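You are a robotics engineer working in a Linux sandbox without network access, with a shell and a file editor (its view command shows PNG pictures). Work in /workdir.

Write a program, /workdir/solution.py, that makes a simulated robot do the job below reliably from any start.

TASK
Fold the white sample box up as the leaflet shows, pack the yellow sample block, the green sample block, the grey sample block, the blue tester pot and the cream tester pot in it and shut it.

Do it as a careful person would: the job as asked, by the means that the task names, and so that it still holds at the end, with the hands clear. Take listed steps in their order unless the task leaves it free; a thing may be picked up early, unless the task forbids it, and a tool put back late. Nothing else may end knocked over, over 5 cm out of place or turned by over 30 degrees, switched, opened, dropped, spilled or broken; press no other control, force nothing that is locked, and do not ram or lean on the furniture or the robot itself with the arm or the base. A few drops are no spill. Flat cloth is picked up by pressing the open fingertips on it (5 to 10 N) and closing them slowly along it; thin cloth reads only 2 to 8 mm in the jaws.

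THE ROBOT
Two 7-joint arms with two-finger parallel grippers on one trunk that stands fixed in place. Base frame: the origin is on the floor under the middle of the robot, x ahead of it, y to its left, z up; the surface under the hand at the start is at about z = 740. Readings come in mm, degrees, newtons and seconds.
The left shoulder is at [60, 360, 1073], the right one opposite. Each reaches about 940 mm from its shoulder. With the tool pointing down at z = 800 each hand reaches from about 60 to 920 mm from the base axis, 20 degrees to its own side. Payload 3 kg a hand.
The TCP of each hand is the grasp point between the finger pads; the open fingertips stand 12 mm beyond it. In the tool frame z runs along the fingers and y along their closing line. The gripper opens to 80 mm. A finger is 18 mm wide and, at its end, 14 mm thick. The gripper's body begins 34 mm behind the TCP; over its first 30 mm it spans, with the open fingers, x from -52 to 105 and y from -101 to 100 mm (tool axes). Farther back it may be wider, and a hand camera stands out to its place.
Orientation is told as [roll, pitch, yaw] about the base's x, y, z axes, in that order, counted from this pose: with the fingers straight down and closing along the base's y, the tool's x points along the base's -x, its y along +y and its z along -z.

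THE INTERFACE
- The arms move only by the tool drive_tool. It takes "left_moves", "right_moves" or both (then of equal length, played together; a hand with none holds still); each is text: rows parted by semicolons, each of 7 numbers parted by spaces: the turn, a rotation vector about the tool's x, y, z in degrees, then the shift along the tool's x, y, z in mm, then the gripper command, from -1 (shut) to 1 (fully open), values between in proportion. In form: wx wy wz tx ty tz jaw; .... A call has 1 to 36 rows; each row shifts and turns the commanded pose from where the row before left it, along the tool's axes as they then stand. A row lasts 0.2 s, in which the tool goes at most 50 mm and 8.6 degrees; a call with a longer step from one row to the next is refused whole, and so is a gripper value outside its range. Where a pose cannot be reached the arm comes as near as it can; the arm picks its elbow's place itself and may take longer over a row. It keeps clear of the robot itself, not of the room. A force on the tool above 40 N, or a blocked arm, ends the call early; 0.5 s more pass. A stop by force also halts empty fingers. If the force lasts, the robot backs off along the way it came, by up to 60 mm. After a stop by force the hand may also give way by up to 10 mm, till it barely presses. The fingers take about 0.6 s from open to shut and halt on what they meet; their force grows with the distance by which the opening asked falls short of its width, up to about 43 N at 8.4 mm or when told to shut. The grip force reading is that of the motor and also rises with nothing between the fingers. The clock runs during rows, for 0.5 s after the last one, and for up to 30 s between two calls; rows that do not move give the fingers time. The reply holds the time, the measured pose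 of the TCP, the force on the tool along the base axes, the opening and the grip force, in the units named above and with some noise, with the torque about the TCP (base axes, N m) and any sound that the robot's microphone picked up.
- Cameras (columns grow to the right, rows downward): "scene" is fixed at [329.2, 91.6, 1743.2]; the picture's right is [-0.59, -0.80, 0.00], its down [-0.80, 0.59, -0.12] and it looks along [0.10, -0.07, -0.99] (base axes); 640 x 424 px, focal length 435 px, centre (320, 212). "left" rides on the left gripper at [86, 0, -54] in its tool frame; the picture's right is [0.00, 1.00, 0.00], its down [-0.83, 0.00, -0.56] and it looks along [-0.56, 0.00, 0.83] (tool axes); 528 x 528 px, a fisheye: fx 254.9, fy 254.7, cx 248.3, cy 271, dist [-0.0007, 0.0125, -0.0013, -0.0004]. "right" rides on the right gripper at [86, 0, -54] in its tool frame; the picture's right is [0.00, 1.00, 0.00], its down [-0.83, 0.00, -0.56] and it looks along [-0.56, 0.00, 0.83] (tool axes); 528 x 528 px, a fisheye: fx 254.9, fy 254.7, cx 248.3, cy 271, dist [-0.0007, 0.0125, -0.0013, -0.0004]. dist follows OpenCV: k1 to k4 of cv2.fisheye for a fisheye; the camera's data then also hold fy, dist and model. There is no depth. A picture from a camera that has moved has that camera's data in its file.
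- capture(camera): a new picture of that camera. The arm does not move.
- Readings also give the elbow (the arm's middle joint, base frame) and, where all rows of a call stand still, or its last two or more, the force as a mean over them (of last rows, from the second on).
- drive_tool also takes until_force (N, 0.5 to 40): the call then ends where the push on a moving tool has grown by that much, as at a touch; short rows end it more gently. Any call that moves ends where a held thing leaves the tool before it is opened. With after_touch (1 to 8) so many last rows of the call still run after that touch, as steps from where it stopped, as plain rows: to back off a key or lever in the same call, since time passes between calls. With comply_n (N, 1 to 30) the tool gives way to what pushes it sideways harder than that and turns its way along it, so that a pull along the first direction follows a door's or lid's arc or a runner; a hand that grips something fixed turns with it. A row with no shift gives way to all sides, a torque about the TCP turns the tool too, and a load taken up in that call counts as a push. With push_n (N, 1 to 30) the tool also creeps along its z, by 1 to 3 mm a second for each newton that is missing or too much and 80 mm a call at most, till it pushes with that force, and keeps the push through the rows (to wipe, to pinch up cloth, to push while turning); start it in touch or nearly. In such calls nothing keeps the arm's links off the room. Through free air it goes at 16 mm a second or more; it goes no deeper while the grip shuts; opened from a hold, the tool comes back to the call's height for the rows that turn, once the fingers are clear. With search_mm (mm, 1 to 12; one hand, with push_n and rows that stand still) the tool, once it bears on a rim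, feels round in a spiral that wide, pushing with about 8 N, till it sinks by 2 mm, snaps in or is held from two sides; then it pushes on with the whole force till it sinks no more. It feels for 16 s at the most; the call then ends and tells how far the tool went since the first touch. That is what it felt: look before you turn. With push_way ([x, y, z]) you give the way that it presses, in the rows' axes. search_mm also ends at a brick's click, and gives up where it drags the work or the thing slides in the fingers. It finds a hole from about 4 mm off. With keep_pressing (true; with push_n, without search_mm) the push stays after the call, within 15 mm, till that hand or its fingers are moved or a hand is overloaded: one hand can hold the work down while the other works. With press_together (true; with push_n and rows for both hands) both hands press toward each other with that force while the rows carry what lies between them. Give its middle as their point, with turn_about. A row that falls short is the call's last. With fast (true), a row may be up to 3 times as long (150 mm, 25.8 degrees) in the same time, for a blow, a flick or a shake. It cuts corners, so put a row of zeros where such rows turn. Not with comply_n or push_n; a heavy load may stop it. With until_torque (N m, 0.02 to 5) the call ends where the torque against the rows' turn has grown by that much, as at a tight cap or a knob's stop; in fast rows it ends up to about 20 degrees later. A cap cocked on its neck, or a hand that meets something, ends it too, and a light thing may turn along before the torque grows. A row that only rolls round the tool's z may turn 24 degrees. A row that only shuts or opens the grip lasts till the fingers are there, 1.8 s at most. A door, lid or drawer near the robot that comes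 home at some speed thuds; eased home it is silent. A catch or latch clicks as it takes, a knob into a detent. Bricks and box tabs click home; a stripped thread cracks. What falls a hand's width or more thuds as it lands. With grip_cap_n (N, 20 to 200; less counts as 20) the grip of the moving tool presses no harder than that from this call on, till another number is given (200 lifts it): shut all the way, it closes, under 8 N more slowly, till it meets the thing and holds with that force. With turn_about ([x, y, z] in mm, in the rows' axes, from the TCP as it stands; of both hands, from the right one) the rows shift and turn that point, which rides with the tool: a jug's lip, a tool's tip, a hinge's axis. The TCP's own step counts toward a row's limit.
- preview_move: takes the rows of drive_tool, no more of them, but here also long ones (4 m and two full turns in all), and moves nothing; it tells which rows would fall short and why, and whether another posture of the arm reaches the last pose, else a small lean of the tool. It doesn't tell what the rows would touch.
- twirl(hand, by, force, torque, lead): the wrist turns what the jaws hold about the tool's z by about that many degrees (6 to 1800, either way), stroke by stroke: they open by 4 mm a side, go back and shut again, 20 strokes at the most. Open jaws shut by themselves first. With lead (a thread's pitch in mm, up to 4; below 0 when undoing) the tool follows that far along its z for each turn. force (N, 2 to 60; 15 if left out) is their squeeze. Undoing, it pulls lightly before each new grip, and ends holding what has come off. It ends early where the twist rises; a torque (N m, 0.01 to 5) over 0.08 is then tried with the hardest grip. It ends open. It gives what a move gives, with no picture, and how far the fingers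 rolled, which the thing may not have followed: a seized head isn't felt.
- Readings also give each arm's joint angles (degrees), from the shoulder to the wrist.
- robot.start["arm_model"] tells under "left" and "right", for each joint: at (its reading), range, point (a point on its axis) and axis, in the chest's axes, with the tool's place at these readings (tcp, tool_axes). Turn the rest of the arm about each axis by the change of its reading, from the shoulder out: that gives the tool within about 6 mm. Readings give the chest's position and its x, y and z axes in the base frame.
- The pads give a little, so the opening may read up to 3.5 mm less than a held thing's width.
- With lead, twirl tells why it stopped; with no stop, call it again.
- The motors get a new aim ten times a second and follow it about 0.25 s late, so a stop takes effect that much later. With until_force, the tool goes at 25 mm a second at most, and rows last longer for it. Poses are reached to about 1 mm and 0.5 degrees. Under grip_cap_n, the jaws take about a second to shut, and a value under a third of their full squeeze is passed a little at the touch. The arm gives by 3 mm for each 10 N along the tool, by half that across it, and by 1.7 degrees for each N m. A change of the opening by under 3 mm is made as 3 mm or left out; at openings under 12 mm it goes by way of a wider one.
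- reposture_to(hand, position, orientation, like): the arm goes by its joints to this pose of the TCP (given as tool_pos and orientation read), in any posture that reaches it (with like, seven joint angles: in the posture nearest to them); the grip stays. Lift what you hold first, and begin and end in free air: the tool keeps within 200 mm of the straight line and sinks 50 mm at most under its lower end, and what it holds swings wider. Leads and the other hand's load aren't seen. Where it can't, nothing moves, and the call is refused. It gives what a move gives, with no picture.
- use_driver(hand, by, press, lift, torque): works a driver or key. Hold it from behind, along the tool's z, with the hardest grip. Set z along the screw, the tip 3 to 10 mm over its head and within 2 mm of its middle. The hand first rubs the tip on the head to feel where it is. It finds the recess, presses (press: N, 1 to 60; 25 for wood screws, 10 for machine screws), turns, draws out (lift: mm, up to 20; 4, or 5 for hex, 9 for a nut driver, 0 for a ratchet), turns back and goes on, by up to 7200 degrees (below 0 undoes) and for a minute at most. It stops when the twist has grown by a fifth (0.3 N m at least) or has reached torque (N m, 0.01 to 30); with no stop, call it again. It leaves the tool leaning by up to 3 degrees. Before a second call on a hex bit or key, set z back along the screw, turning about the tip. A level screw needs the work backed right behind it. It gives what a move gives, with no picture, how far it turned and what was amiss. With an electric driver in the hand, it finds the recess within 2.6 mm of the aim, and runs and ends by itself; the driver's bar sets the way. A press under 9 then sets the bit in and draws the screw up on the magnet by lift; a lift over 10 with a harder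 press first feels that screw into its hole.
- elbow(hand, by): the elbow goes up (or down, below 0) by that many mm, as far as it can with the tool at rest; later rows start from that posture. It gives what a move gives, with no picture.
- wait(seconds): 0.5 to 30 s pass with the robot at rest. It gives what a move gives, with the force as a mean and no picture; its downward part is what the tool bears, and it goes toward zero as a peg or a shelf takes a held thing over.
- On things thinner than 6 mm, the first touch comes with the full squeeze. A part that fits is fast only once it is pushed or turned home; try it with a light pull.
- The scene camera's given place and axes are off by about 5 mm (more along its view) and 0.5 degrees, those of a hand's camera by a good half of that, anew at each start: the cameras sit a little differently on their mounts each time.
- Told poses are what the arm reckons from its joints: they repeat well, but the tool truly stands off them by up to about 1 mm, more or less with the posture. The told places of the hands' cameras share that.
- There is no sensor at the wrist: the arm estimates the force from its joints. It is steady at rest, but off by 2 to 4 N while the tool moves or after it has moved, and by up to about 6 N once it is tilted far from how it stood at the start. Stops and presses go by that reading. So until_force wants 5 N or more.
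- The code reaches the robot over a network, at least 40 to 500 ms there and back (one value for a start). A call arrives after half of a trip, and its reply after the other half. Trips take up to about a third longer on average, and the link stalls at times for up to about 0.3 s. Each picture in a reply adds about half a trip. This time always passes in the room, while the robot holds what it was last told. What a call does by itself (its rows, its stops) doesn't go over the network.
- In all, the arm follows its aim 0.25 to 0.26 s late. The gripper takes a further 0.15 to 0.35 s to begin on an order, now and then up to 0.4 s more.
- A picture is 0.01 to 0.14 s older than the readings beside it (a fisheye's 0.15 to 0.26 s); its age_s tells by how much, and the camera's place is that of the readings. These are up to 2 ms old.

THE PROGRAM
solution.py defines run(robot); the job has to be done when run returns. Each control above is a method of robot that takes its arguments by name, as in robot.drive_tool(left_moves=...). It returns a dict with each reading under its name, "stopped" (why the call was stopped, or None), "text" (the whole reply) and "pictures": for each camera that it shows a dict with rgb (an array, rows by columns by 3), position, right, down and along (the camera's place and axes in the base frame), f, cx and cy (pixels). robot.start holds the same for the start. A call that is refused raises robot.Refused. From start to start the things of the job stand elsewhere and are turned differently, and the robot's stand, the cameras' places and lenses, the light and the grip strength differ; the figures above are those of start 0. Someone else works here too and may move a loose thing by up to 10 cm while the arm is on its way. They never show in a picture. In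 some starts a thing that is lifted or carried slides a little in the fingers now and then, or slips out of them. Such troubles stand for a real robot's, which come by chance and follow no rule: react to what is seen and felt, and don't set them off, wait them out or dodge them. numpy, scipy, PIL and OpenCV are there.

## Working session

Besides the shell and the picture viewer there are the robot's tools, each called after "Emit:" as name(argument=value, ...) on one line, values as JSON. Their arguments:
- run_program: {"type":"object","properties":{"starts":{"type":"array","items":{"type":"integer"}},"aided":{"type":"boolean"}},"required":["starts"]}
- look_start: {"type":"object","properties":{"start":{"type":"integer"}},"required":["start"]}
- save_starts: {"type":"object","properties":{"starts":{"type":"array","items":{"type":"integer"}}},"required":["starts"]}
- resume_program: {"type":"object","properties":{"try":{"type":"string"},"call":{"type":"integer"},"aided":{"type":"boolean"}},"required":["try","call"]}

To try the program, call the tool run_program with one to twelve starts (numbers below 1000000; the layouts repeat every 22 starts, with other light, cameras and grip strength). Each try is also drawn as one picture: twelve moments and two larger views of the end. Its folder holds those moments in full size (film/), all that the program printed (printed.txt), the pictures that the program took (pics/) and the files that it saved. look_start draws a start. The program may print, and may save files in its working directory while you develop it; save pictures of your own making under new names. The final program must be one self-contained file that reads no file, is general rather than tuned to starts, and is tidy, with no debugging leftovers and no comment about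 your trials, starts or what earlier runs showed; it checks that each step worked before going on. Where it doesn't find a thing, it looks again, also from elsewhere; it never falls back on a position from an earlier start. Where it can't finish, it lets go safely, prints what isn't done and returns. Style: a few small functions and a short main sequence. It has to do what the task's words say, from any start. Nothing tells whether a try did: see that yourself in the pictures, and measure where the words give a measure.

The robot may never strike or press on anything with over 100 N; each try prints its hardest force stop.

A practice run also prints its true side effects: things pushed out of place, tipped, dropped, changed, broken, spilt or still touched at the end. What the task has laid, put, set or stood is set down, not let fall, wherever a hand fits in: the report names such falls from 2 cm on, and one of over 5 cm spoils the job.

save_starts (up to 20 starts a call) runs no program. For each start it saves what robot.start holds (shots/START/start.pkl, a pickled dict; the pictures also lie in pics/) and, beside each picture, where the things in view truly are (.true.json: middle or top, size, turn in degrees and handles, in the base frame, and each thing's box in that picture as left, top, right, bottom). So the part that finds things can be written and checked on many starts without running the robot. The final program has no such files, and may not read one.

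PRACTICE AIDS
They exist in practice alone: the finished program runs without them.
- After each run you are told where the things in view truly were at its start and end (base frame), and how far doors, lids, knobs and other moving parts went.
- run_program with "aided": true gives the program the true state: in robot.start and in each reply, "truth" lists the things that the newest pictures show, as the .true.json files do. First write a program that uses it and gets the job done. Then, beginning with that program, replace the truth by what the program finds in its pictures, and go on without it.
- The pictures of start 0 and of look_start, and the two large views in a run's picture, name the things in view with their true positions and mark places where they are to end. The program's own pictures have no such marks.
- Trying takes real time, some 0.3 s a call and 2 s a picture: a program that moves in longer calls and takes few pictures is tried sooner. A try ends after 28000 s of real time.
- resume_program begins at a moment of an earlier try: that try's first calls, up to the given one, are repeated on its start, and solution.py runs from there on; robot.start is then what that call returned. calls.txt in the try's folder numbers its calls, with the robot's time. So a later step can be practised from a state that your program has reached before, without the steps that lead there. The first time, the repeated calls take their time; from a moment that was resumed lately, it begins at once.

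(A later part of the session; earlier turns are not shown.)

Emit:
run_program(starts=[1024,1035,1039,1032,1014,1016,1018,1019], aided=true)

```text
start 1024: the program ran to its end; ended at 633 s after 264 calls; force stops 0; side effects: none; picture: runs/095_start1024/film.png
truly, at the start (base frame, mm): white sample box middle [732.0, 26.0, 742.0], turned -2.0 degrees; yellow sample block middle [525.0, -194.0, 749.0], turned -71.0 degrees; white sample box inside top [732.0, 28.0, 743.0], turned -2.0 degrees; green sample block middle [525.0, -114.0, 749.0], turned 107.0 degrees; grey sample block middle [551.0, 153.0, 749.0], turned -112.0 degrees; blue tester pot middle [604.0, -347.0, 749.0], turned 125.0 degrees; cream tester pot middle [532.0, 13.0, 749.0], turned 99.0 degrees; white sample box left back ear middle [630.0, 134.0, 742.0], turned to -0.0 degrees (shut 90.0, open 0.0); white sample box left lid wing middle [643.0, 237.0, 741.0], turned to 0.0 degrees (shut 90.0, open 0.0); white sample box left side middle [626.0, 29.0, 742.0], turned to -0.0 degrees (shut 90.0, open 0.0); sprayer pump barrel middle [346.0, -493.0, 815.0], turned 120.0 degrees; leaflet middle [352.0, -15.0, 873.0], turned 98.0 degrees; white sample box back wall middle [735.0, 131.0, 742.0], turned to -0.1 degrees (shut 90.0, open 0.0); white sample box lid middle [738.0, 231.0, 741.0], turned to 0.1 degrees (shut 90.0, open 0.0); white sample box left front ear middle [623.0, -78.0, 742.0], turned to 0.0 degrees (shut 90.0, open 0.0); white sample box lid flap middle [741.0, 326.0, 741.0], turned to -0.0 degrees (shut 90.0, open 0.0)
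truly, at the end (base frame, mm): white sample box middle [737.0, -73.0, 741.0], turned 7.0 degrees; yellow sample block middle [556.0, -433.0, 749.0], turned -172.0 degrees; white sample box inside top [737.0, -71.0, 743.0], turned 7.0 degrees; green sample block middle [643.0, -434.0, 749.0], turned 8.0 degrees; grey sample block middle [535.0, 254.0, 749.0], turned -172.0 degrees; blue tester pot middle [604.0, -347.0, 749.0], turned 125.0 degrees; cream tester pot middle [733.0, -468.0, 749.0], turned 117.0 degrees; white sample box lid middle [711.0, 131.0, 741.0], turned to -0.0 degrees (shut 90.0, open 0.0); white sample box left back ear middle [637.0, 20.0, 765.0], turned to -9.9 degrees (shut 90.0, open 0.0); white sample box left lid wing middle [616.0, 122.0, 742.0], turned to 0.1 degrees (shut 90.0, open 0.0); white sample box lid flap middle [699.0, 226.0, 742.0], turned to 0.0 degrees (shut 90.0, open 0.0); white sample box right lid wing middle [805.0, 146.0, 742.0], turned to 0.1 degrees (shut 90.0, open 0.0); white sample box back wall middle [723.0, 32.0, 741.0], turned to 0.0 degrees (shut 90.0, open 0.0); orange scrap tray middle [610.0, -580.0, 752.0], turned 90.0 degrees; worn piston seal middle [730.0, -620.0, 747.0], turned 90.0 degrees; brass gland middle [660.0, -770.0, 855.0], turned 90.0 degrees
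truly, parts that move: white sample box left back ear turns from 90 (shut) to 0 (open) degrees: -0 at the start, -23 to -0 on the way, -9.9 at the end; white sample box left lid wing turns from 90 (shut) to 0 (open) degrees: 0 at the start, 0 to 0.1 on the way, 0.1 at the end; white sample box left side turns from 90 (shut) to 0 (open) degrees: -0 at the start, -0 to 144.3 on the way, 86.1 at the end; white sample box back wall turns from 90 (shut) to 0 (open) degrees: -0.1 at the start, -0.1 to 0.1 on the way, 0 at the end; white sample box lid turns from 90 (shut) to 0 (open) degrees: 0.1 at the start, -0.1 to 0.1 on the way, -0 at the end; white sample box left front ear turns from 90 (shut) to 0 (open) degrees: 0 at the start, -23 to 0 on the way, -9.9 at the end; white sample box lid flap turns from 90 (shut) to 0 (open) degrees: -0 at the start, -0 to -0 on the way, 0 at the end; white sample box inner wall turns from 90 (shut) to 0 (open) degrees: 0 at the start, 0 to 0 on the way, 0 at the end
2 Trouble: the cream tester pot was not grasped
2 Trouble: there is no free spot for a sample
2 Trouble: there is no free spot for a sample
2 Trouble: there is no free spot for a sample
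2 Trouble: there is no free spot for a sample
2 FAILED AssertionError() []
2 END 264 lbe=-10 lfe=-10 ls=86

start 1035: the program ran to its end; ended at 2089 s after 1057 calls; force stops 0; side effects: none; picture: runs/095_start1035/film.png
truly, at the start (base frame, mm): white sample box middle [734.0, 65.0, 742.0], turned 164.0 degrees; yellow sample block middle [447.0, -153.0, 749.0], turned -168.0 degrees; white sample box inside top [734.0, 63.0, 743.0], turned 164.0 degrees; green sample block middle [523.0, 7.0, 749.0], turned -103.0 degrees; grey sample block middle [545.0, 124.0, 749.0], turned 68.0 degrees; blue tester pot middle [599.0, 259.0, 749.0], turned 72.0 degrees; cream tester pot middle [594.0, 326.0, 749.0], turned 15.0 degrees; leaflet middle [356.0, 133.0, 873.0], turned 85.0 degrees; white sample box lid middle [680.0, -133.0, 741.0], turned to 0.1 degrees (shut 90.0, open 0.0); white sample box back wall middle [706.0, -37.0, 742.0], turned to -0.1 degrees (shut 90.0, open 0.0); white sample box right lid wing middle [587.0, -111.0, 741.0], turned to 0.0 degrees (shut 90.0, open 0.0); white sample box left lid wing middle [770.0, -162.0, 741.0], turned to 0.0 degrees (shut 90.0, open 0.0); white sample box right back ear middle [605.0, -8.0, 742.0], turned to -0.0 degrees (shut 90.0, open 0.0); white sample box lid flap middle [654.0, -225.0, 741.0], turned to -0.0 degrees (shut 90.0, open 0.0); white sample box left back ear middle [808.0, -64.0, 742.0], turned to -0.0 degrees (shut 90.0, open 0.0); white sample box right side middle [633.0, 93.0, 742.0], turned to -0.0 degrees (shut 90.0, open 0.0)
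truly, at the end (base frame, mm): white sample box inside top [642.0, 114.0, 743.0], turned 175.0 degrees; white sample box wall top middle [649.0, 194.0, 789.0], turned to 82.9 degrees (shut 90.0, open 0.0); white sample box front wall middle [649.0, 197.0, 765.0], turned to 89.4 degrees (shut 90.0, open 0.0); white sample box inner wall middle [649.0, 190.0, 766.0], turned to 96.2 degrees (shut 90.0, open 0.0); white sample box lid flap middle [648.0, 186.0, 763.0], turned to 84.9 degrees (shut 90.0, open 0.0); white sample box lid middle [642.0, 109.0, 785.0], turned to 94.8 degrees (shut 90.0, open 0.0); orange scrap tray middle [610.0, -430.0, 752.0], turned 90.0 degrees; white sample box left side middle [724.0, 109.0, 765.0], turned to 89.6 degrees (shut 90.0, open 0.0); white sample box left lid wing middle [719.0, 104.0, 767.0], turned to 88.2 degrees (shut 90.0, open 0.0); worn piston seal middle [730.0, -470.0, 747.0], turned 90.0 degrees; brass gland middle [660.0, -620.0, 855.0], turned 90.0 degrees; white sample box right lid wing middle [565.0, 118.0, 767.0], turned to 88.0 degrees (shut 90.0, open 0.0); white sample box right side middle [561.0, 123.0, 765.0], turned to 89.8 degrees (shut 90.0, open 0.0); blue packing ring middle [660.0, -620.0, 843.0], turned 90.0 degrees; leather packing ring middle [660.0, -620.0, 832.0], turned 90.0 degrees; blue packing ring middle [660.0, -620.0, 821.0], turned 90.0 degrees
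truly, parts that move: white sample box lid turns from 90 (shut) to 0 (open) degrees: 0.1 at the start, -0.8 to 94.8 on the way, 94.8 at the end; white sample box back wall turns from 90 (shut) to 0 (open) degrees: -0.1 at the start, -1 to 90.5 on the way, 87.6 at the end; white sample box right lid wing turns from 90 (shut) to 0 (open) degrees: 0 at the start, 0 to 153.9 on the way, 88 at the end; white sample box left lid wing turns from 90 (shut) to 0 (open) degrees: 0 at the start, 0 to 152.8 on the way, 88.2 at the end; white sample box right back ear turns from 90 (shut) to 0 (open) degrees: -0 at the start, -26.6 to 146.3 on the way, 89.4 at the end; white sample box lid flap turns from 90 (shut) to 0 (open) degrees: -0 at the start, -0 to 117.9 on the way, 84.9 at the end; white sample box left back ear turns from 90 (shut) to 0 (open) degrees: -0 at the start, -14.3 to 146.2 on the way, 89.4 at the end; white sample box right side turns from 90 (shut) to 0 (open) degrees: -0 at the start, -0 to 145.6 on the way, 89.8 at the end
1 Trouble: the right arm has no room
2 Trouble: the green sample block was not grasped
18 END 1057 rfe=90 rbe=86 rs=89 lfe=90 ls=89 lbe=87 fw=89 iw=97 wt=82 tilt=0 bw=37 lf=85 rlw=88 llw=88 l=95

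start 1039: the program ran to its end; ended at 2235 s after 1055 calls; force stops 1, the hardest at 40 N; side effects: none; picture: runs/095_start1039/film.png
truly, at the start (base frame, mm): white sample box middle [734.0, 27.0, 741.0], turned 0.0 degrees; yellow sample block middle [583.0, -51.0, 751.0], turned 71.0 degrees; white sample box inside top [734.0, 28.0, 743.0], turned 0.0 degrees; green sample block middle [710.0, -228.0, 749.0], turned -80.0 degrees; grey sample block middle [569.0, 22.0, 749.0], turned 0.0 degrees; blue tester pot middle [587.0, 103.0, 751.0], turned 147.0 degrees; cream tester pot middle [622.0, 237.0, 752.0], turned -9.0 degrees; white sample box left lid wing middle [638.0, 234.0, 741.0], turned to -0.0 degrees (shut 90.0, open 0.0); white sample box lid flap middle [732.0, 327.0, 741.0], turned to 0.0 degrees (shut 90.0, open 0.0); white sample box lid middle [733.0, 232.0, 741.0], turned to 0.0 degrees (shut 90.0, open 0.0); white sample box left back ear middle [628.0, 131.0, 741.0], turned to 0.0 degrees (shut 90.0, open 0.0); sprayer pump barrel middle [396.0, -393.0, 815.0], turned 120.0 degrees; white sample box back wall middle [733.0, 132.0, 741.0], turned to 0.0 degrees (shut 90.0, open 0.0); white sample box left front ear middle [629.0, -81.0, 741.0], turned to 0.0 degrees (shut 90.0, open 0.0); white sample box right lid wing middle [828.0, 236.0, 741.0], turned to 0.0 degrees (shut 90.0, open 0.0); leaflet middle [407.0, 29.0, 873.0], turned 98.0 degrees
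truly, at the end (base frame, mm): white sample box middle [807.0, -264.0, 788.0], turned 7.0 degrees; yellow sample block middle [679.0, 101.0, 749.0], turned -172.0 degrees; white sample box inside top [806.0, -261.0, 788.0], turned 7.0 degrees; green sample block middle [585.0, 152.0, 749.0], turned -172.0 degrees; grey sample block middle [596.0, 85.0, 749.0], turned -82.0 degrees; blue tester pot middle [510.0, 347.0, 749.0], turned -109.0 degrees; cream tester pot middle [709.0, -372.0, 749.0], turned -178.0 degrees; white sample box wall top middle [812.0, -301.0, 871.0], turned to 84.9 degrees (shut 90.0, open 0.0); white sample box front wall middle [814.0, -317.0, 854.0], turned to 89.4 degrees (shut 90.0, open 0.0); white sample box inner wall middle [813.0, -311.0, 850.0], turned to 94.2 degrees (shut 90.0, open 0.0); white sample box left side middle [724.0, -261.0, 807.0], turned to 89.8 degrees (shut 90.0, open 0.0); white sample box right side middle [886.0, -240.0, 807.0], turned to 88.9 degrees (shut 90.0, open 0.0); orange scrap tray middle [660.0, -480.0, 752.0], turned 90.0 degrees; white sample box left back ear middle [742.0, -192.0, 762.0], turned to 86.2 degrees (shut 90.0, open 0.0); brass gland middle [710.0, -670.0, 855.0], turned 90.0 degrees; blue packing ring middle [710.0, -670.0, 843.0], turned 90.0 degrees
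truly, parts that move: white sample box left lid wing turns from 90 (shut) to 0 (open) degrees: -0 at the start, -0 to 153.1 on the way, 88 at the end; white sample box lid flap turns from 90 (shut) to 0 (open) degrees: 0 at the start, 0 to 97.9 on the way, 50.1 at the end; white sample box lid turns from 90 (shut) to 0 (open) degrees: 0 at the start, -0.2 to 1.8 on the way, -0.2 at the end; white sample box left back ear turns from 90 (shut) to 0 (open) degrees: 0 at the start, -19.5 to 146.5 on the way, 86.2 at the end; white sample box back wall turns from 90 (shut) to 0 (open) degrees: 0 at the start, -2.3 to 39.6 on the way, 34.8 at the end; white sample box left front ear turns from 90 (shut) to 0 (open) degrees: 0 at the start, -19.5 to 146.2 on the way, 89.6 at the end; white sample box right lid wing turns from 90 (shut) to 0 (open) degrees: 0 at the start, 0 to 0.2 on the way, 0.2 at the end; white sample box left side turns from 90 (shut) to 0 (open) degrees: -0 at the start, -0 to 143 on the way, 89.8 at the end
1 Trouble: the blue tester pot was not grasped
10 Trouble: the card did not fold
10 Trouble: the card did not fold
11 Trouble: there is no free spot for a sample
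11 Trouble: there is no free spot for a sample
11 Trouble: there is no free spot for a sample
11 Trouble: there is no free spot for a sample
11 Trouble: there is no free spot for a sample
11 FAILED AssertionError() []
11 END 1055 lbe=86 ls=90 lfe=90 rs=89 rbe=86 rfe=90 wt=85 fw=89 iw=94 tilt=35 bw=35 lf=51 llw=88

start 1032: the program ran to its end; ended at 1658 s after 820 calls; force stops 0; side effects: sample grey is still touched; picture: runs/095_start1032/film.png
truly, at the start (base frame, mm): white sample box middle [744.0, 167.0, 742.0], turned -10.0 degrees; yellow sample block middle [533.0, 152.0, 749.0], turned 63.0 degrees; white sample box inside top [744.0, 168.0, 743.0], turned -10.0 degrees; green sample block middle [572.0, 378.0, 749.0], turned 165.0 degrees; grey sample block middle [531.0, -108.0, 749.0], turned 29.0 degrees; blue tester pot middle [504.0, 32.0, 749.0], turned 66.0 degrees; cream tester pot middle [535.0, 237.0, 749.0], turned -178.0 degrees; utility room door lever middle [284.0, 641.0, 1021.0], turned to -0.0 degrees (shut 0.0, open 40.0); leaflet middle [351.0, 144.0, 873.0], turned 93.0 degrees; white sample box left front ear middle [622.0, 79.0, 742.0], turned to 0.0 degrees (shut 90.0, open 0.0); sprayer pump barrel middle [346.0, -343.0, 815.0], turned 120.0 degrees; white sample box left back ear middle [658.0, 288.0, 742.0], turned to -0.0 degrees (shut 90.0, open 0.0); white sample box left lid wing middle [685.0, 388.0, 741.0], turned to 0.0 degrees (shut 90.0, open 0.0); white sample box inner wall middle [717.0, 10.0, 742.0], turned to 0.0 degrees (shut 90.0, open 0.0); white sample box left side middle [640.0, 184.0, 742.0], turned to -0.0 degrees (shut 90.0, open 0.0); white sample box wall top middle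 [721.0, 37.0, 742.0], turned to 0.0 degrees (shut 90.0, open 0.0)
truly, at the end (base frame, mm): white sample box middle [696.0, -158.0, 790.0], turned -1.0 degrees; yellow sample block middle [517.0, -255.0, 749.0], turned 3.0 degrees; white sample box inside top [696.0, -156.0, 790.0], turned -1.0 degrees; green sample block middle [572.0, 378.0, 749.0], turned 165.0 degrees; grey sample block middle [519.0, -326.0, 749.0], turned 3.0 degrees; blue tester pot middle [615.0, -336.0, 749.0], turned 39.0 degrees; cream tester pot middle [536.0, 322.0, 749.0], turned -79.0 degrees; white sample box left side middle [615.0, -143.0, 809.0], turned to 89.4 degrees (shut 90.0, open 0.0); white sample box left front ear middle [643.0, -207.0, 855.0], turned to 89.6 degrees (shut 90.0, open 0.0); sprayer pump barrel middle [346.0, -343.0, 815.0], turned 120.0 degrees; orange scrap tray middle [610.0, -430.0, 752.0], turned 90.0 degrees; white sample box inner wall middle [695.0, -205.0, 853.0], turned to 90.4 degrees (shut 90.0, open 0.0); white sample box front wall middle [695.0, -210.0, 857.0], turned to 89.4 degrees (shut 90.0, open 0.0); white sample box wall top middle [695.0, -194.0, 874.0], turned to 88.7 degrees (shut 90.0, open 0.0); white sample box left back ear middle [643.0, -79.0, 762.0], turned to 86.1 degrees (shut 90.0, open 0.0); white sample box back wall middle [698.0, -69.0, 742.0], turned to 36.2 degrees (shut 90.0, open 0.0)
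truly, parts that move: utility room door lever turns from 0 (shut) to 40 (open) degrees: -0 at the start, -0 to -0 on the way, -0 at the end; white sample box left front ear turns from 90 (shut) to 0 (open) degrees: 0 at the start, -23.2 to 146.2 on the way, 89.6 at the end; white sample box left back ear turns from 90 (shut) to 0 (open) degrees: -0 at the start, -23.1 to 146.1 on the way, 86.1 at the end; white sample box left lid wing turns from 90 (shut) to 0 (open) degrees: 0 at the start, 0 to 156.7 on the way, 88.3 at the end; white sample box inner wall turns from 90 (shut) to 0 (open) degrees: 0 at the start, -1.4 to 101.9 on the way, 90.4 at the end; white sample box left side turns from 90 (shut) to 0 (open) degrees: -0 at the start, -0 to 144.3 on the way, 89.4 at the end; white sample box wall top turns from 90 (shut) to 0 (open) degrees: 0 at the start, -0.3 to 97.9 on the way, 88.7 at the end; white sample box back wall turns from 90 (shut) to 0 (open) degrees: -0.1 at the start, -1.4 to 39.4 on the way, 36.2 at the end
2 Trouble: a sample slipped out of the fingers
10 Trouble: the card did not fold
11 Trouble: the fingers came down on the yellow sample block
11 Trouble: the fingers came down on the yellow sample block
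11 Trouble: the fingers came down on the yellow sample block
11 Trouble: the fingers came down on the yellow sample block
11 Trouble: the fingers came down on the yellow sample block
11 FAILED AssertionError() []
11 END 820 lfe=90 lbe=86 ls=90 rfe=90 rs=89 rbe=85 fw=89 wt=89 iw=90 tilt=36 bw=36 lf=50 llw=7

start 1014: the program ran to its end; ended at 1985 s after 993 calls; force stops 0; side effects: none; picture: runs/095_start1014/film.png
truly, at the start (base frame, mm): white sample box middle [434.0, 49.0, 741.0], turned 159.0 degrees; yellow sample block middle [598.0, 226.0, 749.0], turned -42.0 degrees; white sample box inside top [434.0, 47.0, 743.0], turned 159.0 degrees; green sample block middle [634.0, 76.0, 749.0], turned 110.0 degrees; grey sample block middle [620.0, -25.0, 749.0], turned -24.0 degrees; blue tester pot middle [584.0, -123.0, 749.0], turned -66.0 degrees; cream tester pot middle [573.0, -242.0, 749.0], turned 89.0 degrees; leaflet middle [797.0, -22.0, 873.0], turned -87.0 degrees; white sample box wall top middle [481.0, 172.0, 741.0], turned to -0.0 degrees (shut 90.0, open 0.0); white sample box inner wall middle [491.0, 197.0, 741.0], turned to 0.0 degrees (shut 90.0, open 0.0); white sample box front wall middle [472.0, 147.0, 741.0], turned to -0.0 degrees (shut 90.0, open 0.0); white sample box left back ear middle [495.0, -86.0, 741.0], turned to 0.0 degrees (shut 90.0, open 0.0); white sample box left lid wing middle [449.0, -180.0, 741.0], turned to 0.0 degrees (shut 90.0, open 0.0); white sample box left front ear middle [571.0, 112.0, 741.0], turned to -0.0 degrees (shut 90.0, open 0.0); white sample box right front ear middle [374.0, 186.0, 741.0], turned to -0.0 degrees (shut 90.0, open 0.0); white sample box left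 side middle [533.0, 11.0, 741.0], turned to 0.0 degrees (shut 90.0, open 0.0)
truly, at the end (base frame, mm): white sample box inside top [432.0, 123.0, 743.0], turned -177.0 degrees; white sample box wall top middle [427.0, 204.0, 789.0], turned to 89.0 degrees (shut 90.0, open 0.0); sprayer pump barrel middle [804.0, 393.0, 815.0], turned -60.0 degrees; utility room door lever middle [866.0, -591.0, 1021.0], turned to -0.0 degrees (shut 0.0, open 40.0); white sample box left lid wing middle [509.0, 125.0, 768.0], turned to 88.7 degrees (shut 90.0, open 0.0); white sample box left side middle [513.0, 130.0, 765.0], turned to 89.6 degrees (shut 90.0, open 0.0); white sample box front wall middle [427.0, 207.0, 765.0], turned to 89.4 degrees (shut 90.0, open 0.0); white sample box inner wall middle [427.0, 200.0, 765.0], turned to 90.1 degrees (shut 90.0, open 0.0); white sample box lid flap middle [428.0, 195.0, 766.0], turned to 85.7 degrees (shut 90.0, open 0.0); white sample box lid middle [432.0, 118.0, 787.0], turned to 94.0 degrees (shut 90.0, open 0.0); orange scrap tray middle [540.0, 480.0, 752.0], turned -90.0 degrees
truly, parts that move: white sample box wall top turns from 90 (shut) to 0 (open) degrees: -0 at the start, -0.3 to 97.7 on the way, 89 at the end; white sample box inner wall turns from 90 (shut) to 0 (open) degrees: 0 at the start, -1.1 to 106.9 on the way, 90.1 at the end; white sample box front wall turns from 90 (shut) to 0 (open) degrees: -0 at the start, -1.7 to 90.6 on the way, 89.4 at the end; white sample box left back ear turns from 90 (shut) to 0 (open) degrees: 0 at the start, -13.6 to 146.8 on the way, 89.4 at the end; white sample box left lid wing turns from 90 (shut) to 0 (open) degrees: 0 at the start, 0 to 154.5 on the way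, 88.7 at the end; white sample box left front ear turns from 90 (shut) to 0 (open) degrees: -0 at the start, -13.7 to 146.4 on the way, 89.6 at the end; white sample box right front ear turns from 90 (shut) to 0 (open) degrees: -0 at the start, -24.9 to 145.8 on the way, 89.6 at the end; white sample box left side turns from 90 (shut) to 0 (open) degrees: 0 at the start, 0 to 141 on the way, 89.6 at the end
1 Trouble: the card did not fold
2 Trouble: a sample slipped out of the fingers
13 Trouble: the yellow sample block was not grasped
14 Trouble: a sample slipped out of the fingers
14 Trouble: a sample slipped out of the fingers
18 END 993 rs=89 rbe=86 rfe=90 lfe=90 ls=89 lbe=87 fw=89 iw=90 wt=89 tilt=0 bw=40 rlw=88 llw=89 lf=86 l=94

start 1016: the program ran to its end; ended at 1700 s after 782 calls; force stops 1, the hardest at 40 N; side effects: none; picture: runs/095_start1016/film.png
truly, at the start (base frame, mm): white sample box middle [427.0, 6.0, 742.0], turned -2.0 degrees; yellow sample block middle [610.0, 242.0, 749.0], turned 153.0 degrees; white sample box inside top [427.0, 8.0, 743.0], turned -2.0 degrees; green sample block middle [634.0, 125.0, 749.0], turned -52.0 degrees; grey sample block middle [612.0, -97.0, 749.0], turned 76.0 degrees; blue tester pot middle [544.0, -192.0, 749.0], turned -110.0 degrees; cream tester pot middle [615.0, -207.0, 749.0], turned 18.0 degrees; white sample box inner wall middle [420.0, -153.0, 742.0], turned to 0.0 degrees (shut 90.0, open 0.0); white sample box right front ear middle [527.0, -106.0, 742.0], turned to 0.0 degrees (shut 90.0, open 0.0); white sample box wall top middle [421.0, -126.0, 742.0], turned to 0.0 degrees (shut 90.0, open 0.0); white sample box front wall middle [422.0, -99.0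, 742.0], turned to 0.0 degrees (shut 90.0, open 0.0); white sample box right lid wing middle [531.0, 210.0, 741.0], turned to 0.0 degrees (shut 90.0, open 0.0); white sample box lid middle [435.0, 211.0, 741.0], turned to 0.1 degrees (shut 90.0, open 0.0); white sample box right back ear middle [536.0, 106.0, 742.0], turned to -0.0 degrees (shut 90.0, open 0.0); white sample box back wall middle [431.0, 111.0, 742.0], turned to -0.1 degrees (shut 90.0, open 0.0); white sample box lid flap middle [440.0, 306.0, 741.0], turned to -0.0 degrees (shut 90.0, open 0.0)
truly, at the end (base frame, mm): white sample box middle [428.0, -121.0, 741.0], turned -2.0 degrees; white sample box inside top [428.0, -119.0, 743.0], turned -2.0 degrees; sprayer pump barrel middle [804.0, 393.0, 815.0], turned -60.0 degrees; white sample box wall top middle [425.0, -200.0, 789.0], turned to 89.1 degrees (shut 90.0, open 0.0); white sample box right front ear middle [478.0, -201.0, 765.0], turned to 89.6 degrees (shut 90.0, open 0.0); utility room door lever middle [866.0, -591.0, 1021.0], turned to -0.0 degrees (shut 0.0, open 40.0); white sample box right side middle [510.0, -124.0, 765.0], turned to 89.6 degrees (shut 90.0, open 0.0); white sample box front wall middle [425.0, -203.0, 765.0], turned to 89.4 degrees (shut 90.0, open 0.0); white sample box right lid wing middle [506.0, -119.0, 767.0], turned to 88.3 degrees (shut 90.0, open 0.0); white sample box inner wall middle [425.0, -196.0, 765.0], turned to 90.1 degrees (shut 90.0, open 0.0); white sample box lid flap middle [425.0, -191.0, 763.0], turned to 84.7 degrees (shut 90.0, open 0.0); orange scrap tray middle [540.0, 480.0, 752.0], turned -90.0 degrees; white sample box lid middle [428.0, -114.0, 785.0], turned to 95.0 degrees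 (shut 90.0, open 0.0); leaflet middle [784.0, -43.0, 873.0], turned -91.0 degrees
truly, parts that move: white sample box inner wall turns from 90 (shut) to 0 (open) degrees: 0 at the start, -1 to 106.1 on the way, 90.1 at the end; white sample box right front ear turns from 90 (shut) to 0 (open) degrees: 0 at the start, -13.5 to 145.5 on the way, 89.6 at the end; white sample box wall top turns from 90 (shut) to 0 (open) degrees: 0 at the start, -0.3 to 98.3 on the way, 89.1 at the end; white sample box front wall turns from 90 (shut) to 0 (open) degrees: 0 at the start, -0.2 to 90.6 on the way, 89.4 at the end; white sample box right lid wing turns from 90 (shut) to 0 (open) degrees: 0 at the start, 0 to 153.6 on the way, 88.3 at the end; white sample box lid turns from 90 (shut) to 0 (open) degrees: 0.1 at the start, -0.7 to 95 on the way, 95 at the end; white sample box right back ear turns from 90 (shut) to 0 (open) degrees: -0 at the start, -13.5 to 145.9 on the way, 89.4 at the end; white sample box back wall turns from 90 (shut) to 0 (open) degrees: -0.1 at the start, -3.7 to 90.5 on the way, 87.5 at the end
18 END 782 lbe=85 lfe=90 ls=89 rfe=90 rs=89 rbe=85 wt=89 fw=89 iw=90 tilt=0 bw=39 llw=89 lf=85 rlw=88 l=95

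start 1018: the program ran to its end; ended at 1935 s after 952 calls; force stops 1, the hardest at 40 N; side effects: none; picture: runs/095_start1018/film.png
truly, at the start (base frame, mm): white sample box middle [532.0, 50.0, 742.0], turned -165.0 degrees; yellow sample block middle [744.0, 86.0, 749.0], turned -66.0 degrees; white sample box inside top [533.0, 49.0, 743.0], turned -165.0 degrees; green sample block middle [801.0, -148.0, 749.0], turned 101.0 degrees; grey sample block middle [732.0, -32.0, 749.0], turned 107.0 degrees; blue tester pot middle [650.0, 302.0, 749.0], turned -63.0 degrees; cream tester pot middle [715.0, -276.0, 749.0], turned -105.0 degrees; white sample box inner wall middle [492.0, 204.0, 742.0], turned to 0.0 degrees (shut 90.0, open 0.0); white sample box wall top middle [499.0, 178.0, 742.0], turned to 0.0 degrees (shut 90.0, open 0.0); white sample box lid flap middle [609.0, -240.0, 741.0], turned to -0.0 degrees (shut 90.0, open 0.0); white sample box right lid wing middle [494.0, -175.0, 741.0], turned to 0.0 degrees (shut 90.0, open 0.0); white sample box front wall middle [505.0, 152.0, 742.0], turned to 0.0 degrees (shut 90.0, open 0.0); white sample box left front ear middle [606.0, 181.0, 742.0], turned to 0.0 degrees (shut 90.0, open 0.0); white sample box lid middle [585.0, -148.0, 741.0], turned to 0.1 degrees (shut 90.0, open 0.0); white sample box right front ear middle [403.0, 127.0, 742.0], turned to 0.0 degrees (shut 90.0, open 0.0); white sample box left side middle [634.0, 77.0, 742.0], turned to -0.0 degrees (shut 90.0, open 0.0)
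truly, at the end (base frame, mm): white sample box inside top [523.0, 123.0, 743.0], turned -172.0 degrees; white sample box wall top middle [511.0, 202.0, 789.0], turned to 85.9 degrees (shut 90.0, open 0.0); white sample box front wall middle [511.0, 206.0, 765.0], turned to 89.4 degrees (shut 90.0, open 0.0); white sample box inner wall middle [512.0, 198.0, 766.0], turned to 93.2 degrees (shut 90.0, open 0.0); white sample box lid flap middle [512.0, 194.0, 763.0], turned to 84.9 degrees (shut 90.0, open 0.0); white sample box lid middle [523.0, 118.0, 785.0], turned to 94.8 degrees (shut 90.0, open 0.0); white sample box left side middle [603.0, 136.0, 765.0], turned to 89.6 degrees (shut 90.0, open 0.0); white sample box right front ear middle [459.0, 195.0, 765.0], turned to 89.6 degrees (shut 90.0, open 0.0); white sample box right lid wing middle [446.0, 109.0, 767.0], turned to 88.5 degrees (shut 90.0, open 0.0); white sample box right side middle [442.0, 113.0, 765.0], turned to 89.7 degrees (shut 90.0, open 0.0)
truly, parts that move: white sample box inner wall turns from 90 (shut) to 0 (open) degrees: 0 at the start, -1.1 to 109.1 on the way, 93.2 at the end; white sample box wall top turns from 90 (shut) to 0 (open) degrees: 0 at the start, -0.3 to 97.9 on the way, 85.9 at the end; white sample box lid flap turns from 90 (shut) to 0 (open) degrees: -0 at the start, -0 to 119.3 on the way, 84.9 at the end; white sample box right lid wing turns from 90 (shut) to 0 (open) degrees: 0 at the start, 0 to 159.3 on the way, 88.5 at the end; white sample box front wall turns from 90 (shut) to 0 (open) degrees: 0 at the start, -1.4 to 90.6 on the way, 89.4 at the end; white sample box left front ear turns from 90 (shut) to 0 (open) degrees: 0 at the start, -14.4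 to 146 on the way, 89.6 at the end; white sample box lid turns from 90 (shut) to 0 (open) degrees: 0.1 at the start, -0.4 to 94.8 on the way, 94.8 at the end; white sample box right front ear turns from 90 (shut) to 0 (open) degrees: 0 at the start, -25.6 to 146.3 on the way, 89.6 at the end
10 Trouble: the right arm was held up
17 Trouble: there is no room to grasp the cream tester pot
18 END 952 rbe=85 rfe=90 rs=89 lfe=90 ls=89 lbe=85 fw=89 iw=93 wt=86 tilt=0 bw=40 lf=85 rlw=88 llw=87 l=95

start 1019: the program ran to its end; ended at 1980 s after 816 calls; force stops 0; side effects: none; picture: runs/095_start1019/film.png
truly, at the start (base frame, mm): white sample box middle [373.0, 95.0, 742.0], turned -168.0 degrees; yellow sample block middle [601.0, 215.0, 749.0], turned 96.0 degrees; white sample box inside top [374.0, 94.0, 743.0], turned -168.0 degrees; green sample block middle [534.0, 200.0, 749.0], turned 5.0 degrees; grey sample block middle [624.0, 109.0, 749.0], turned 38.0 degrees; blue tester pot middle [557.0, -221.0, 749.0], turned 148.0 degrees; cream tester pot middle [618.0, -63.0, 749.0], turned 150.0 degrees; white sample box left lid wing middle [509.0, -89.0, 741.0], turned to 0.0 degrees (shut 90.0, open 0.0); white sample box left front ear middle [454.0, 222.0, 742.0], turned to 0.0 degrees (shut 90.0, open 0.0); white sample box lid flap middle [435.0, -199.0, 741.0], turned to -0.0 degrees (shut 90.0, open 0.0); white sample box lid middle [415.0, -106.0, 741.0], turned to 0.1 degrees (shut 90.0, open 0.0); white sample box left back ear middle [497.0, 14.0, 742.0], turned to -0.0 degrees (shut 90.0, open 0.0); sprayer pump barrel middle [804.0, 493.0, 815.0], turned -60.0 degrees; white sample box left side middle [476.0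, 117.0, 742.0], turned to -0.0 degrees (shut 90.0, open 0.0); white sample box back wall middle [395.0, -8.0, 742.0], turned to -0.1 degrees (shut 90.0, open 0.0); leaflet middle [804.0, 100.0, 873.0], turned -91.0 degrees
truly, at the end (base frame, mm): white sample box inside top [449.0, 125.0, 743.0], turned -180.0 degrees; utility room door lever middle [866.0, -491.0, 1021.0], turned to -0.0 degrees (shut 0.0, open 40.0); white sample box wall top middle [449.0, 205.0, 789.0], turned to 88.7 degrees (shut 90.0, open 0.0); white sample box front wall middle [449.0, 208.0, 765.0], turned to 89.4 degrees (shut 90.0, open 0.0); white sample box lid flap middle [449.0, 197.0, 767.0], turned to 86.1 degrees (shut 90.0, open 0.0); white sample box inner wall middle [449.0, 201.0, 765.0], turned to 90.5 degrees (shut 90.0, open 0.0); white sample box left lid wing middle [527.0, 122.0, 769.0], turned to 88.1 degrees (shut 90.0, open 0.0); white sample box left side middle [531.0, 126.0, 765.0], turned to 89.5 degrees (shut 90.0, open 0.0); white sample box lid middle [449.0, 119.0, 787.0], turned to 93.5 degrees (shut 90.0, open 0.0); leaflet middle [804.0, 100.0, 873.0], turned -91.0 degrees; sprayer pump barrel middle [804.0, 493.0, 815.0], turned -60.0 degrees
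truly, parts that move: white sample box left lid wing turns from 90 (shut) to 0 (open) degrees: 0 at the start, 0 to 152.7 on the way, 88.1 at the end; white sample box left front ear turns from 90 (shut) to 0 (open) degrees: 0 at the start, -18 to 145.9 on the way, 89.6 at the end; white sample box lid flap turns from 90 (shut) to 0 (open) degrees: -0 at the start, -0 to 126.4 on the way, 86.1 at the end; white sample box lid turns from 90 (shut) to 0 (open) degrees: 0.1 at the start, -0.6 to 93.5 on the way, 93.5 at the end; white sample box left back ear turns from 90 (shut) to 0 (open) degrees: -0 at the start, -18 to 146.5 on the way, 89.4 at the end; white sample box left side turns from 90 (shut) to 0 (open) degrees: -0 at the start, -0 to 142.4 on the way, 89.5 at the end; white sample box back wall turns from 90 (shut) to 0 (open) degrees: -0.1 at the start, -1.7 to 90.5 on the way, 87.3 at the end; white sample box inner wall turns from 90 (shut) to 0 (open) degrees: 0 at the start, -1.2 to 106.6 on the way, 90.5 at the end
18 END 816 lbe=87 lfe=90 rbe=87 rfe=90 rs=89 ls=89 fw=89 wt=89 iw=90 tilt=0 bw=39 lf=86 rlw=89 llw=88 l=94
```

```bash
cd /workdir; cat pq; ./pq 95 1024 2 2 | cut -c1-220; echo ======; ./pq 95 1039 10 11 | cut -c1-220; echo ======; ./pq 95 1032 10 11 | cut -c1-220
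```

```text
#!/bin/bash
# pq RUN START FROM TO : compact log of steps FROM..TO
./pr $1 $2 | awk -v a=$3 -v b=$4 '/^==/{p=($2>=a&&$2<=b)} p' | sed -E 's/  +/ /g; s/ (4|104):[-0-9.]+//g; s/ 8:[-0-9.]+//g; s/ call / /; s/ sample block| tester pot//; s/\[ /[/' | cut -c1-${W:-170}
== 2 fold a side up t=248 cpu=50
 130 box [736.5 -74.5 7.2] 120:0.67 (-0.5 -1.5 0.2) lbe=-10
 took yellow right 39.5 yellow(2.9 -0.8 0.3)
 152 box [736.3 -74.3 7.2] 120:0.67 (-0.7 -1.3 0.2) lfe=-10 ls=86
 took green right 39.5 green(2.2 -1.3 0.4)
 174 box [736.2 -74.3 7.2] 120:0.67 (-0.8 -1.3 0.2)
 took grey left 39.5 grey(2.1 1.0 0.4)
 196 box [736.3 -74.6 7.2] 120:0.67 (-0.7 -1.6 0.2)
Trouble: the cream was not grasped
 216 box [736.4 -74.4 7.2] 120:0.67 (-0.6 -1.4 0.2)
Trouble: there is no free spot for a sample
 223 box [736.5 -74.5 7.2] 120:0.67 (-0.5 -1.5 0.2)
Trouble: there is no free spot for a sample
 230 box [736.5 -74.5 7.2] 120:0.67 (-0.5 -1.5 0.2)
 took cream right 40.5 cream(-0.7 1.2 70.4)
 254 box [736.4 -74.5 7.2] 120:0.67 (-0.6 -1.5 0.2)
Trouble: there is no free spot for a sample
 261 box [736.4 -74.5 7.2] 120:0.67 (-0.6 -1.5 0.2)
Trouble: there is no free spot for a sample
FAILED AssertionError() []

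END 264 lbe=-10 lfe=-10 ls=86
======
== 10 fold a wing in t=1538 cpu=340
 739 box [748.1 -206.8 7.4] 120:0.66 (1.1 -20.8 -0.6)
 758 box [775.1 -202.4 7.3] 120:0.67 (0.1 -19.4 -0.7) tilt=37
Trouble: the card did not fold
 804 box [776.6 -201.8 6.8] 120:0.67 (0.6 -18.8 -0.2) bw=37
 took green right 54.3 green(0.6 -3.0 1.2)
 828 box [777.2 -201.6 6.9] 120:0.67 (1.2 -18.6 -0.1)
 849 box [804.1 -280.1 8.5] 120:0.65 (1.1 -17.1 -0.5) tilt=35
Trouble: the card did not fold
 901 box [805.5 -281.1 7.4] 120:0.68 (0.5 -18.1 -0.6) bw=35
== 11 fold a wing in t=1951 cpu=417
 954 box [804.3 -277.9 6.4] 120:0.62 120:0.64 120:0.27 (-2.7 -13.9 -0.6) llw=4
 took green left 54.3 green(1.5 -0.2 -0.6)
 976 box [810.9 -281.7 7.6] 120:0.64 120:0.62 120:0.27 (3.9 -17.7 0.6) llw=88
Trouble: there is no free spot for a sample
 983 box [810.2 -281.7 7.5] 120:0.62 120:0.60 120:0.28 (3.2 -17.7 0.5)
Trouble: there is no free spot for a sample
 990 box [809.3 -281.4 7.3] 120:0.63 120:0.62 120:0.26 (2.3 -17.4 0.3)
Trouble: there is no free spot for a sample
 997 box [810.4 -281.5 7.6] 120:0.64 120:0.63 120:0.28 (3.4 -17.5 0.6)
 took grey right 54.3 grey(3.8 -1.5 -0.4)
 1021 box [810.9 -281.4 7.7] 120:0.63 120:0.62 120:0.27 (3.9 -17.4 0.7)
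 took yellow right 39.5 yellow(0.3 -2.7 0.3)
 1045 box [811.3 -281.2 7.9] 120:0.63 120:0.62 120:0.26 (4.3 -17.2 0.9)
Trouble: there is no free spot for a sample
 1052 box [812.4 -281.3 8. ] 120:0.63 120:0.62 120:0.27 (5.4 -17.3 1.0)
 items 5 grey(4.3 -7.9 2.0)
Trouble: there is no free spot for a sample
FAILED AssertionError() []

END 1055 lbe=86 ls=90 lfe=90 rs=89 rbe=86 rfe=90 wt=85 fw=89 iw=94 tilt=35 bw=35 lf=51 llw=88
======
== 10 fold a wing in t=1251 cpu=207
 616 box [660.3 -138.5 2.6] 120:0.92 (1.3 -19.5 -0.4)
 635 box [693.5 -175. 1.4] 120:0.91 (0.5 -17.0 -0.6) tilt=36
Trouble: the card did not fold
 680 box [693.6 -174.8 -0.9] 120:0.91 (-0.4 -16.8 0.1) bw=36
== 11 fold a wing in t=1468 cpu=238
 733 box [698.7 -176.1 -0.8] 120:0.89 (2.7 -18.1 0.2) llw=7
Trouble: the fingers came down on the yellow
 752 box [698. -176.1 -0.9] 120:0.89 (2.0 -18.1 0.1)
Trouble: the fingers came down on the yellow
 771 box [698.7 -176.2 -0.8] 120:0.89 (2.7 -18.2 0.2)
Trouble: the fingers came down on the yellow
 790 box [698. -175.8 -1. ] 120:0.88 (2.0 -17.8 0.0)
Trouble: the fingers came down on the yellow
 809 box [6.994e+02 -1.762e+02 -6.000e-01] 120:0.89 (3.4 -18.2 0.4)
Trouble: the fingers came down on the yellow
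FAILED AssertionError() []

END 820 lfe=90 lbe=86 ls=90 rfe=90 rs=89 rbe=85 fw=89 wt=89 iw=90 tilt=36 bw=36 lf=50 llw=7
```

```bash
cd /workdir; awk '$1>=641 && $1<=678' runs/095_start1032/replies.txt | sed -E 's/F\([^)]*\) w[0-9.]+ f\[[^]]*\] //' | cut -c1-110; echo; awk '$1>=686 && $1<=731' runs/095_start1032/replies.txt | sed -E 's/F\([^)]*\) w[0-9.]+ f\[[^]]*\] //' | grep "scoop\|overbend\|stands" | cut -c1-110; echo; awk '$1>=734 && $1<=752' runs/095_start1032/replies.txt | cut -c1-230
```

```text
642 fold_wing:1184 
643 fold_wing:1184 stopped in row 6 (right hand): the force on the tool changed by as much as was asked; the c
644 fold_wing:1184 
645 settle:298 
646 go:417 B(-125.2 298.9 198.3) w60.0 f[-1 1 3] 
647 approach:427 B(-131.5 270.8 98.2) w0.0 f[1 1 1] 
648 scoop:969 B(-136.1 245.3 63.9) w0.0 f[0 1 2] 
649 scoop:970 B(-136.3 245.8 63.2) w0.0 f[0 1 2] 
650 scoop:971 B(-136.7 245.2 8.6) w0.0 f[1 0 3] 
651 scoop:972 B(-136.4 245.7 3.3) w0.0 f[0 2 7] 
652 scoop:975 B(-130.5 245.7 3.2) w0.0 f[-15 4 12] 
653 scoop:990 B(-116.8 245.0 29.0) w0.0 f[1 2 1] 
654 scoop:991 B(-137.4 245.6 33.9) w0.0 f[2 0 3] 
655 settle:298 B(-137.5 245.5 33.7) w0.0 f[2 0 3] 
656 overbend:998 B(-137.3 245.4 6.7) w0.0 f[1 2 2] 
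657 overbend:999 B(-64.5 245.9 14.6) w0.0 f[0 2 2] 
658 settle:298 B(-64.6 245.9 14.7) w0.0 f[0 2 2] 
659 overbend:1001 B(-105.4 246.2 55.1) w0.0 f[0 0 0] 
660 stands:1007 B(-80.1 254.2 55.3) w0.0 f[-1 1 3] 
661 stands:1008 B(-80.2 254.6 56.2) w44.0 f[0 0 2] 
662 stands:1009 B(-80.4 254.0 25.6) w44.0 f[1 2 2] 
663 stands:1011 B(-80.3 254.6 26.0) w0.0 f[1 1 2] 
664 stands:1013 B(-80.1 253.6 25.5) w26.0 f[1 2 2] 
665 stands:1014 B(-80.1 254.8 55.6) w26.0 f[1 1 2] 
666 settle:298 B(-79.8 254.8 55.6) w26.0 f[1 1 2] 
667 rise:349 B(-79.6 271.9 117.7) w26.0 f[0 1 2] 
668 settle:298 B(-79.7 272.0 118.2) w26.0 f[0 1 2] 
669 rise:349 B(-79.7 293.6 198.6) w26.0 f[0 0 1] 
670 go:417 
671 settle:298 
672 rise:349 
673 settle:298 
674 rise:349 
675 go:417 
676 go:417 
677 settle:298 

693 stands:1007 B(-79.7 255.3 56.1) w0.0 f[0 0 2] 
694 stands:1008 B(-79.5 255.3 56.2) w43.8 f[0 1 1] 
695 stands:1009 B(-79.1 254.7 26.8) w43.8 f[1 0 3] 
696 stands:1011 B(-79.3 255.1 26.8) w0.0 f[1 -1 2] 
697 stands:1013 B(-79.3 254.2 26.1) w26.0 f[1 -1 2] 
698 stands:1014 B(-79.6 255.2 56.4) w26.0 f[0 0 -1] 
699 scoop:969 B(-135.5 246.7 63.3) w26.0 f[1 2 0] 
700 scoop:970 B(-135.6 246.1 63.4) w0.0 f[1 1 1] 
701 scoop:971 B(-135.4 246.1 8.7) w0.0 f[1 1 2] 
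702 scoop:972 B(-135.5 246.4 3.3) w0.0 f[-1 3 7] 
703 scoop:975 B(-128.3 246.5 3.3) w0.0 f[-10 4 8] 
704 scoop:975 B(-126.6 246.7 3.2) w0.0 f[-14 6 10] 
705 scoop:975 B(-125.9 246.9 3.2) w0.0 f[-16 6 11] 
706 scoop:975 B(-125.9 246.9 3.2) w0.0 f[-18 6 11] 
707 scoop:990 B(-112.8 247.2 26.8) w0.0 f[-5 2 0] 
708 scoop:991 B(-135.6 246.6 34.1) w0.0 f[2 1 3] 
710 overbend:998 B(-136.4 246.3 7.4) w0.0 f[0 0 2] 
711 overbend:999 B(-64.5 245.5 15.9) w0.0 f[-5 0 3] 
713 overbend:1001 B(-105.5 246.0 55.2) w0.0 f[0 1 0] 
714 stands:1007 B(-79.1 254.7 56.5) w0.0 f[0 1 0] 
715 stands:1008 B(-78.9 255.1 56.0) w44.5 f[1 2 0] 
716 stands:1009 B(-79.2 254.7 25.6) w44.5 f[1 1 2] 
717 stands:1011 B(-77.4 253.9 26.7) w2.5 f[3 -2 1] 
718 stands:1013 B(-78.9 255.1 25.7) w25.5 f[1 0 2] 
719 stands:1014 B(-78.9 254.7 55.7) w25.5 f[1 2 1] 

734 go:417 F(-179.3 -81.6 197.9) w70.0 f[0 -1 0] 
735 approach:427 F(-179.6 -79.0 102.9) w80.0 f[-2 -2 1] 
736 settle:298 F(-179.5 -79.5 102.9) w80.0 f[0 -1 1] 
738 settle:298 F(-179.5 -79.5 102.9) w80.0 f[0 -1 1] 
740 take:687 F(-182.1 -79.5 31.8) w69.0 f[0 0 0] 
741 take:688 F(-181.6 -79.4 18.2) w69.0 f[1 0 0] stopped in row 6 (right hand): the force on the tool changed by as much as was asked; the commanded pose now lies on the row's line, as far along as the tool got
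742 go:417 F(-181.5 -79.6 18.3) w69.0 f[1 1 0] 
743 settle:298 F(-181.7 -79.6 18.3) w69.0 f[0 1 0] 
744 rise:349 F(-181.4 -78.7 118.0) w69.0 f[2 0 0] 
745 settle:298 F(-181.2 -78.8 117.6) w69.0 f[2 0 0] 
746 rise:349 F(-181.2 -79.6 198.1) w69.0 f[0 0 0] 
747 go:417 
748 go:417 
749 settle:298 
751 settle:298 
```

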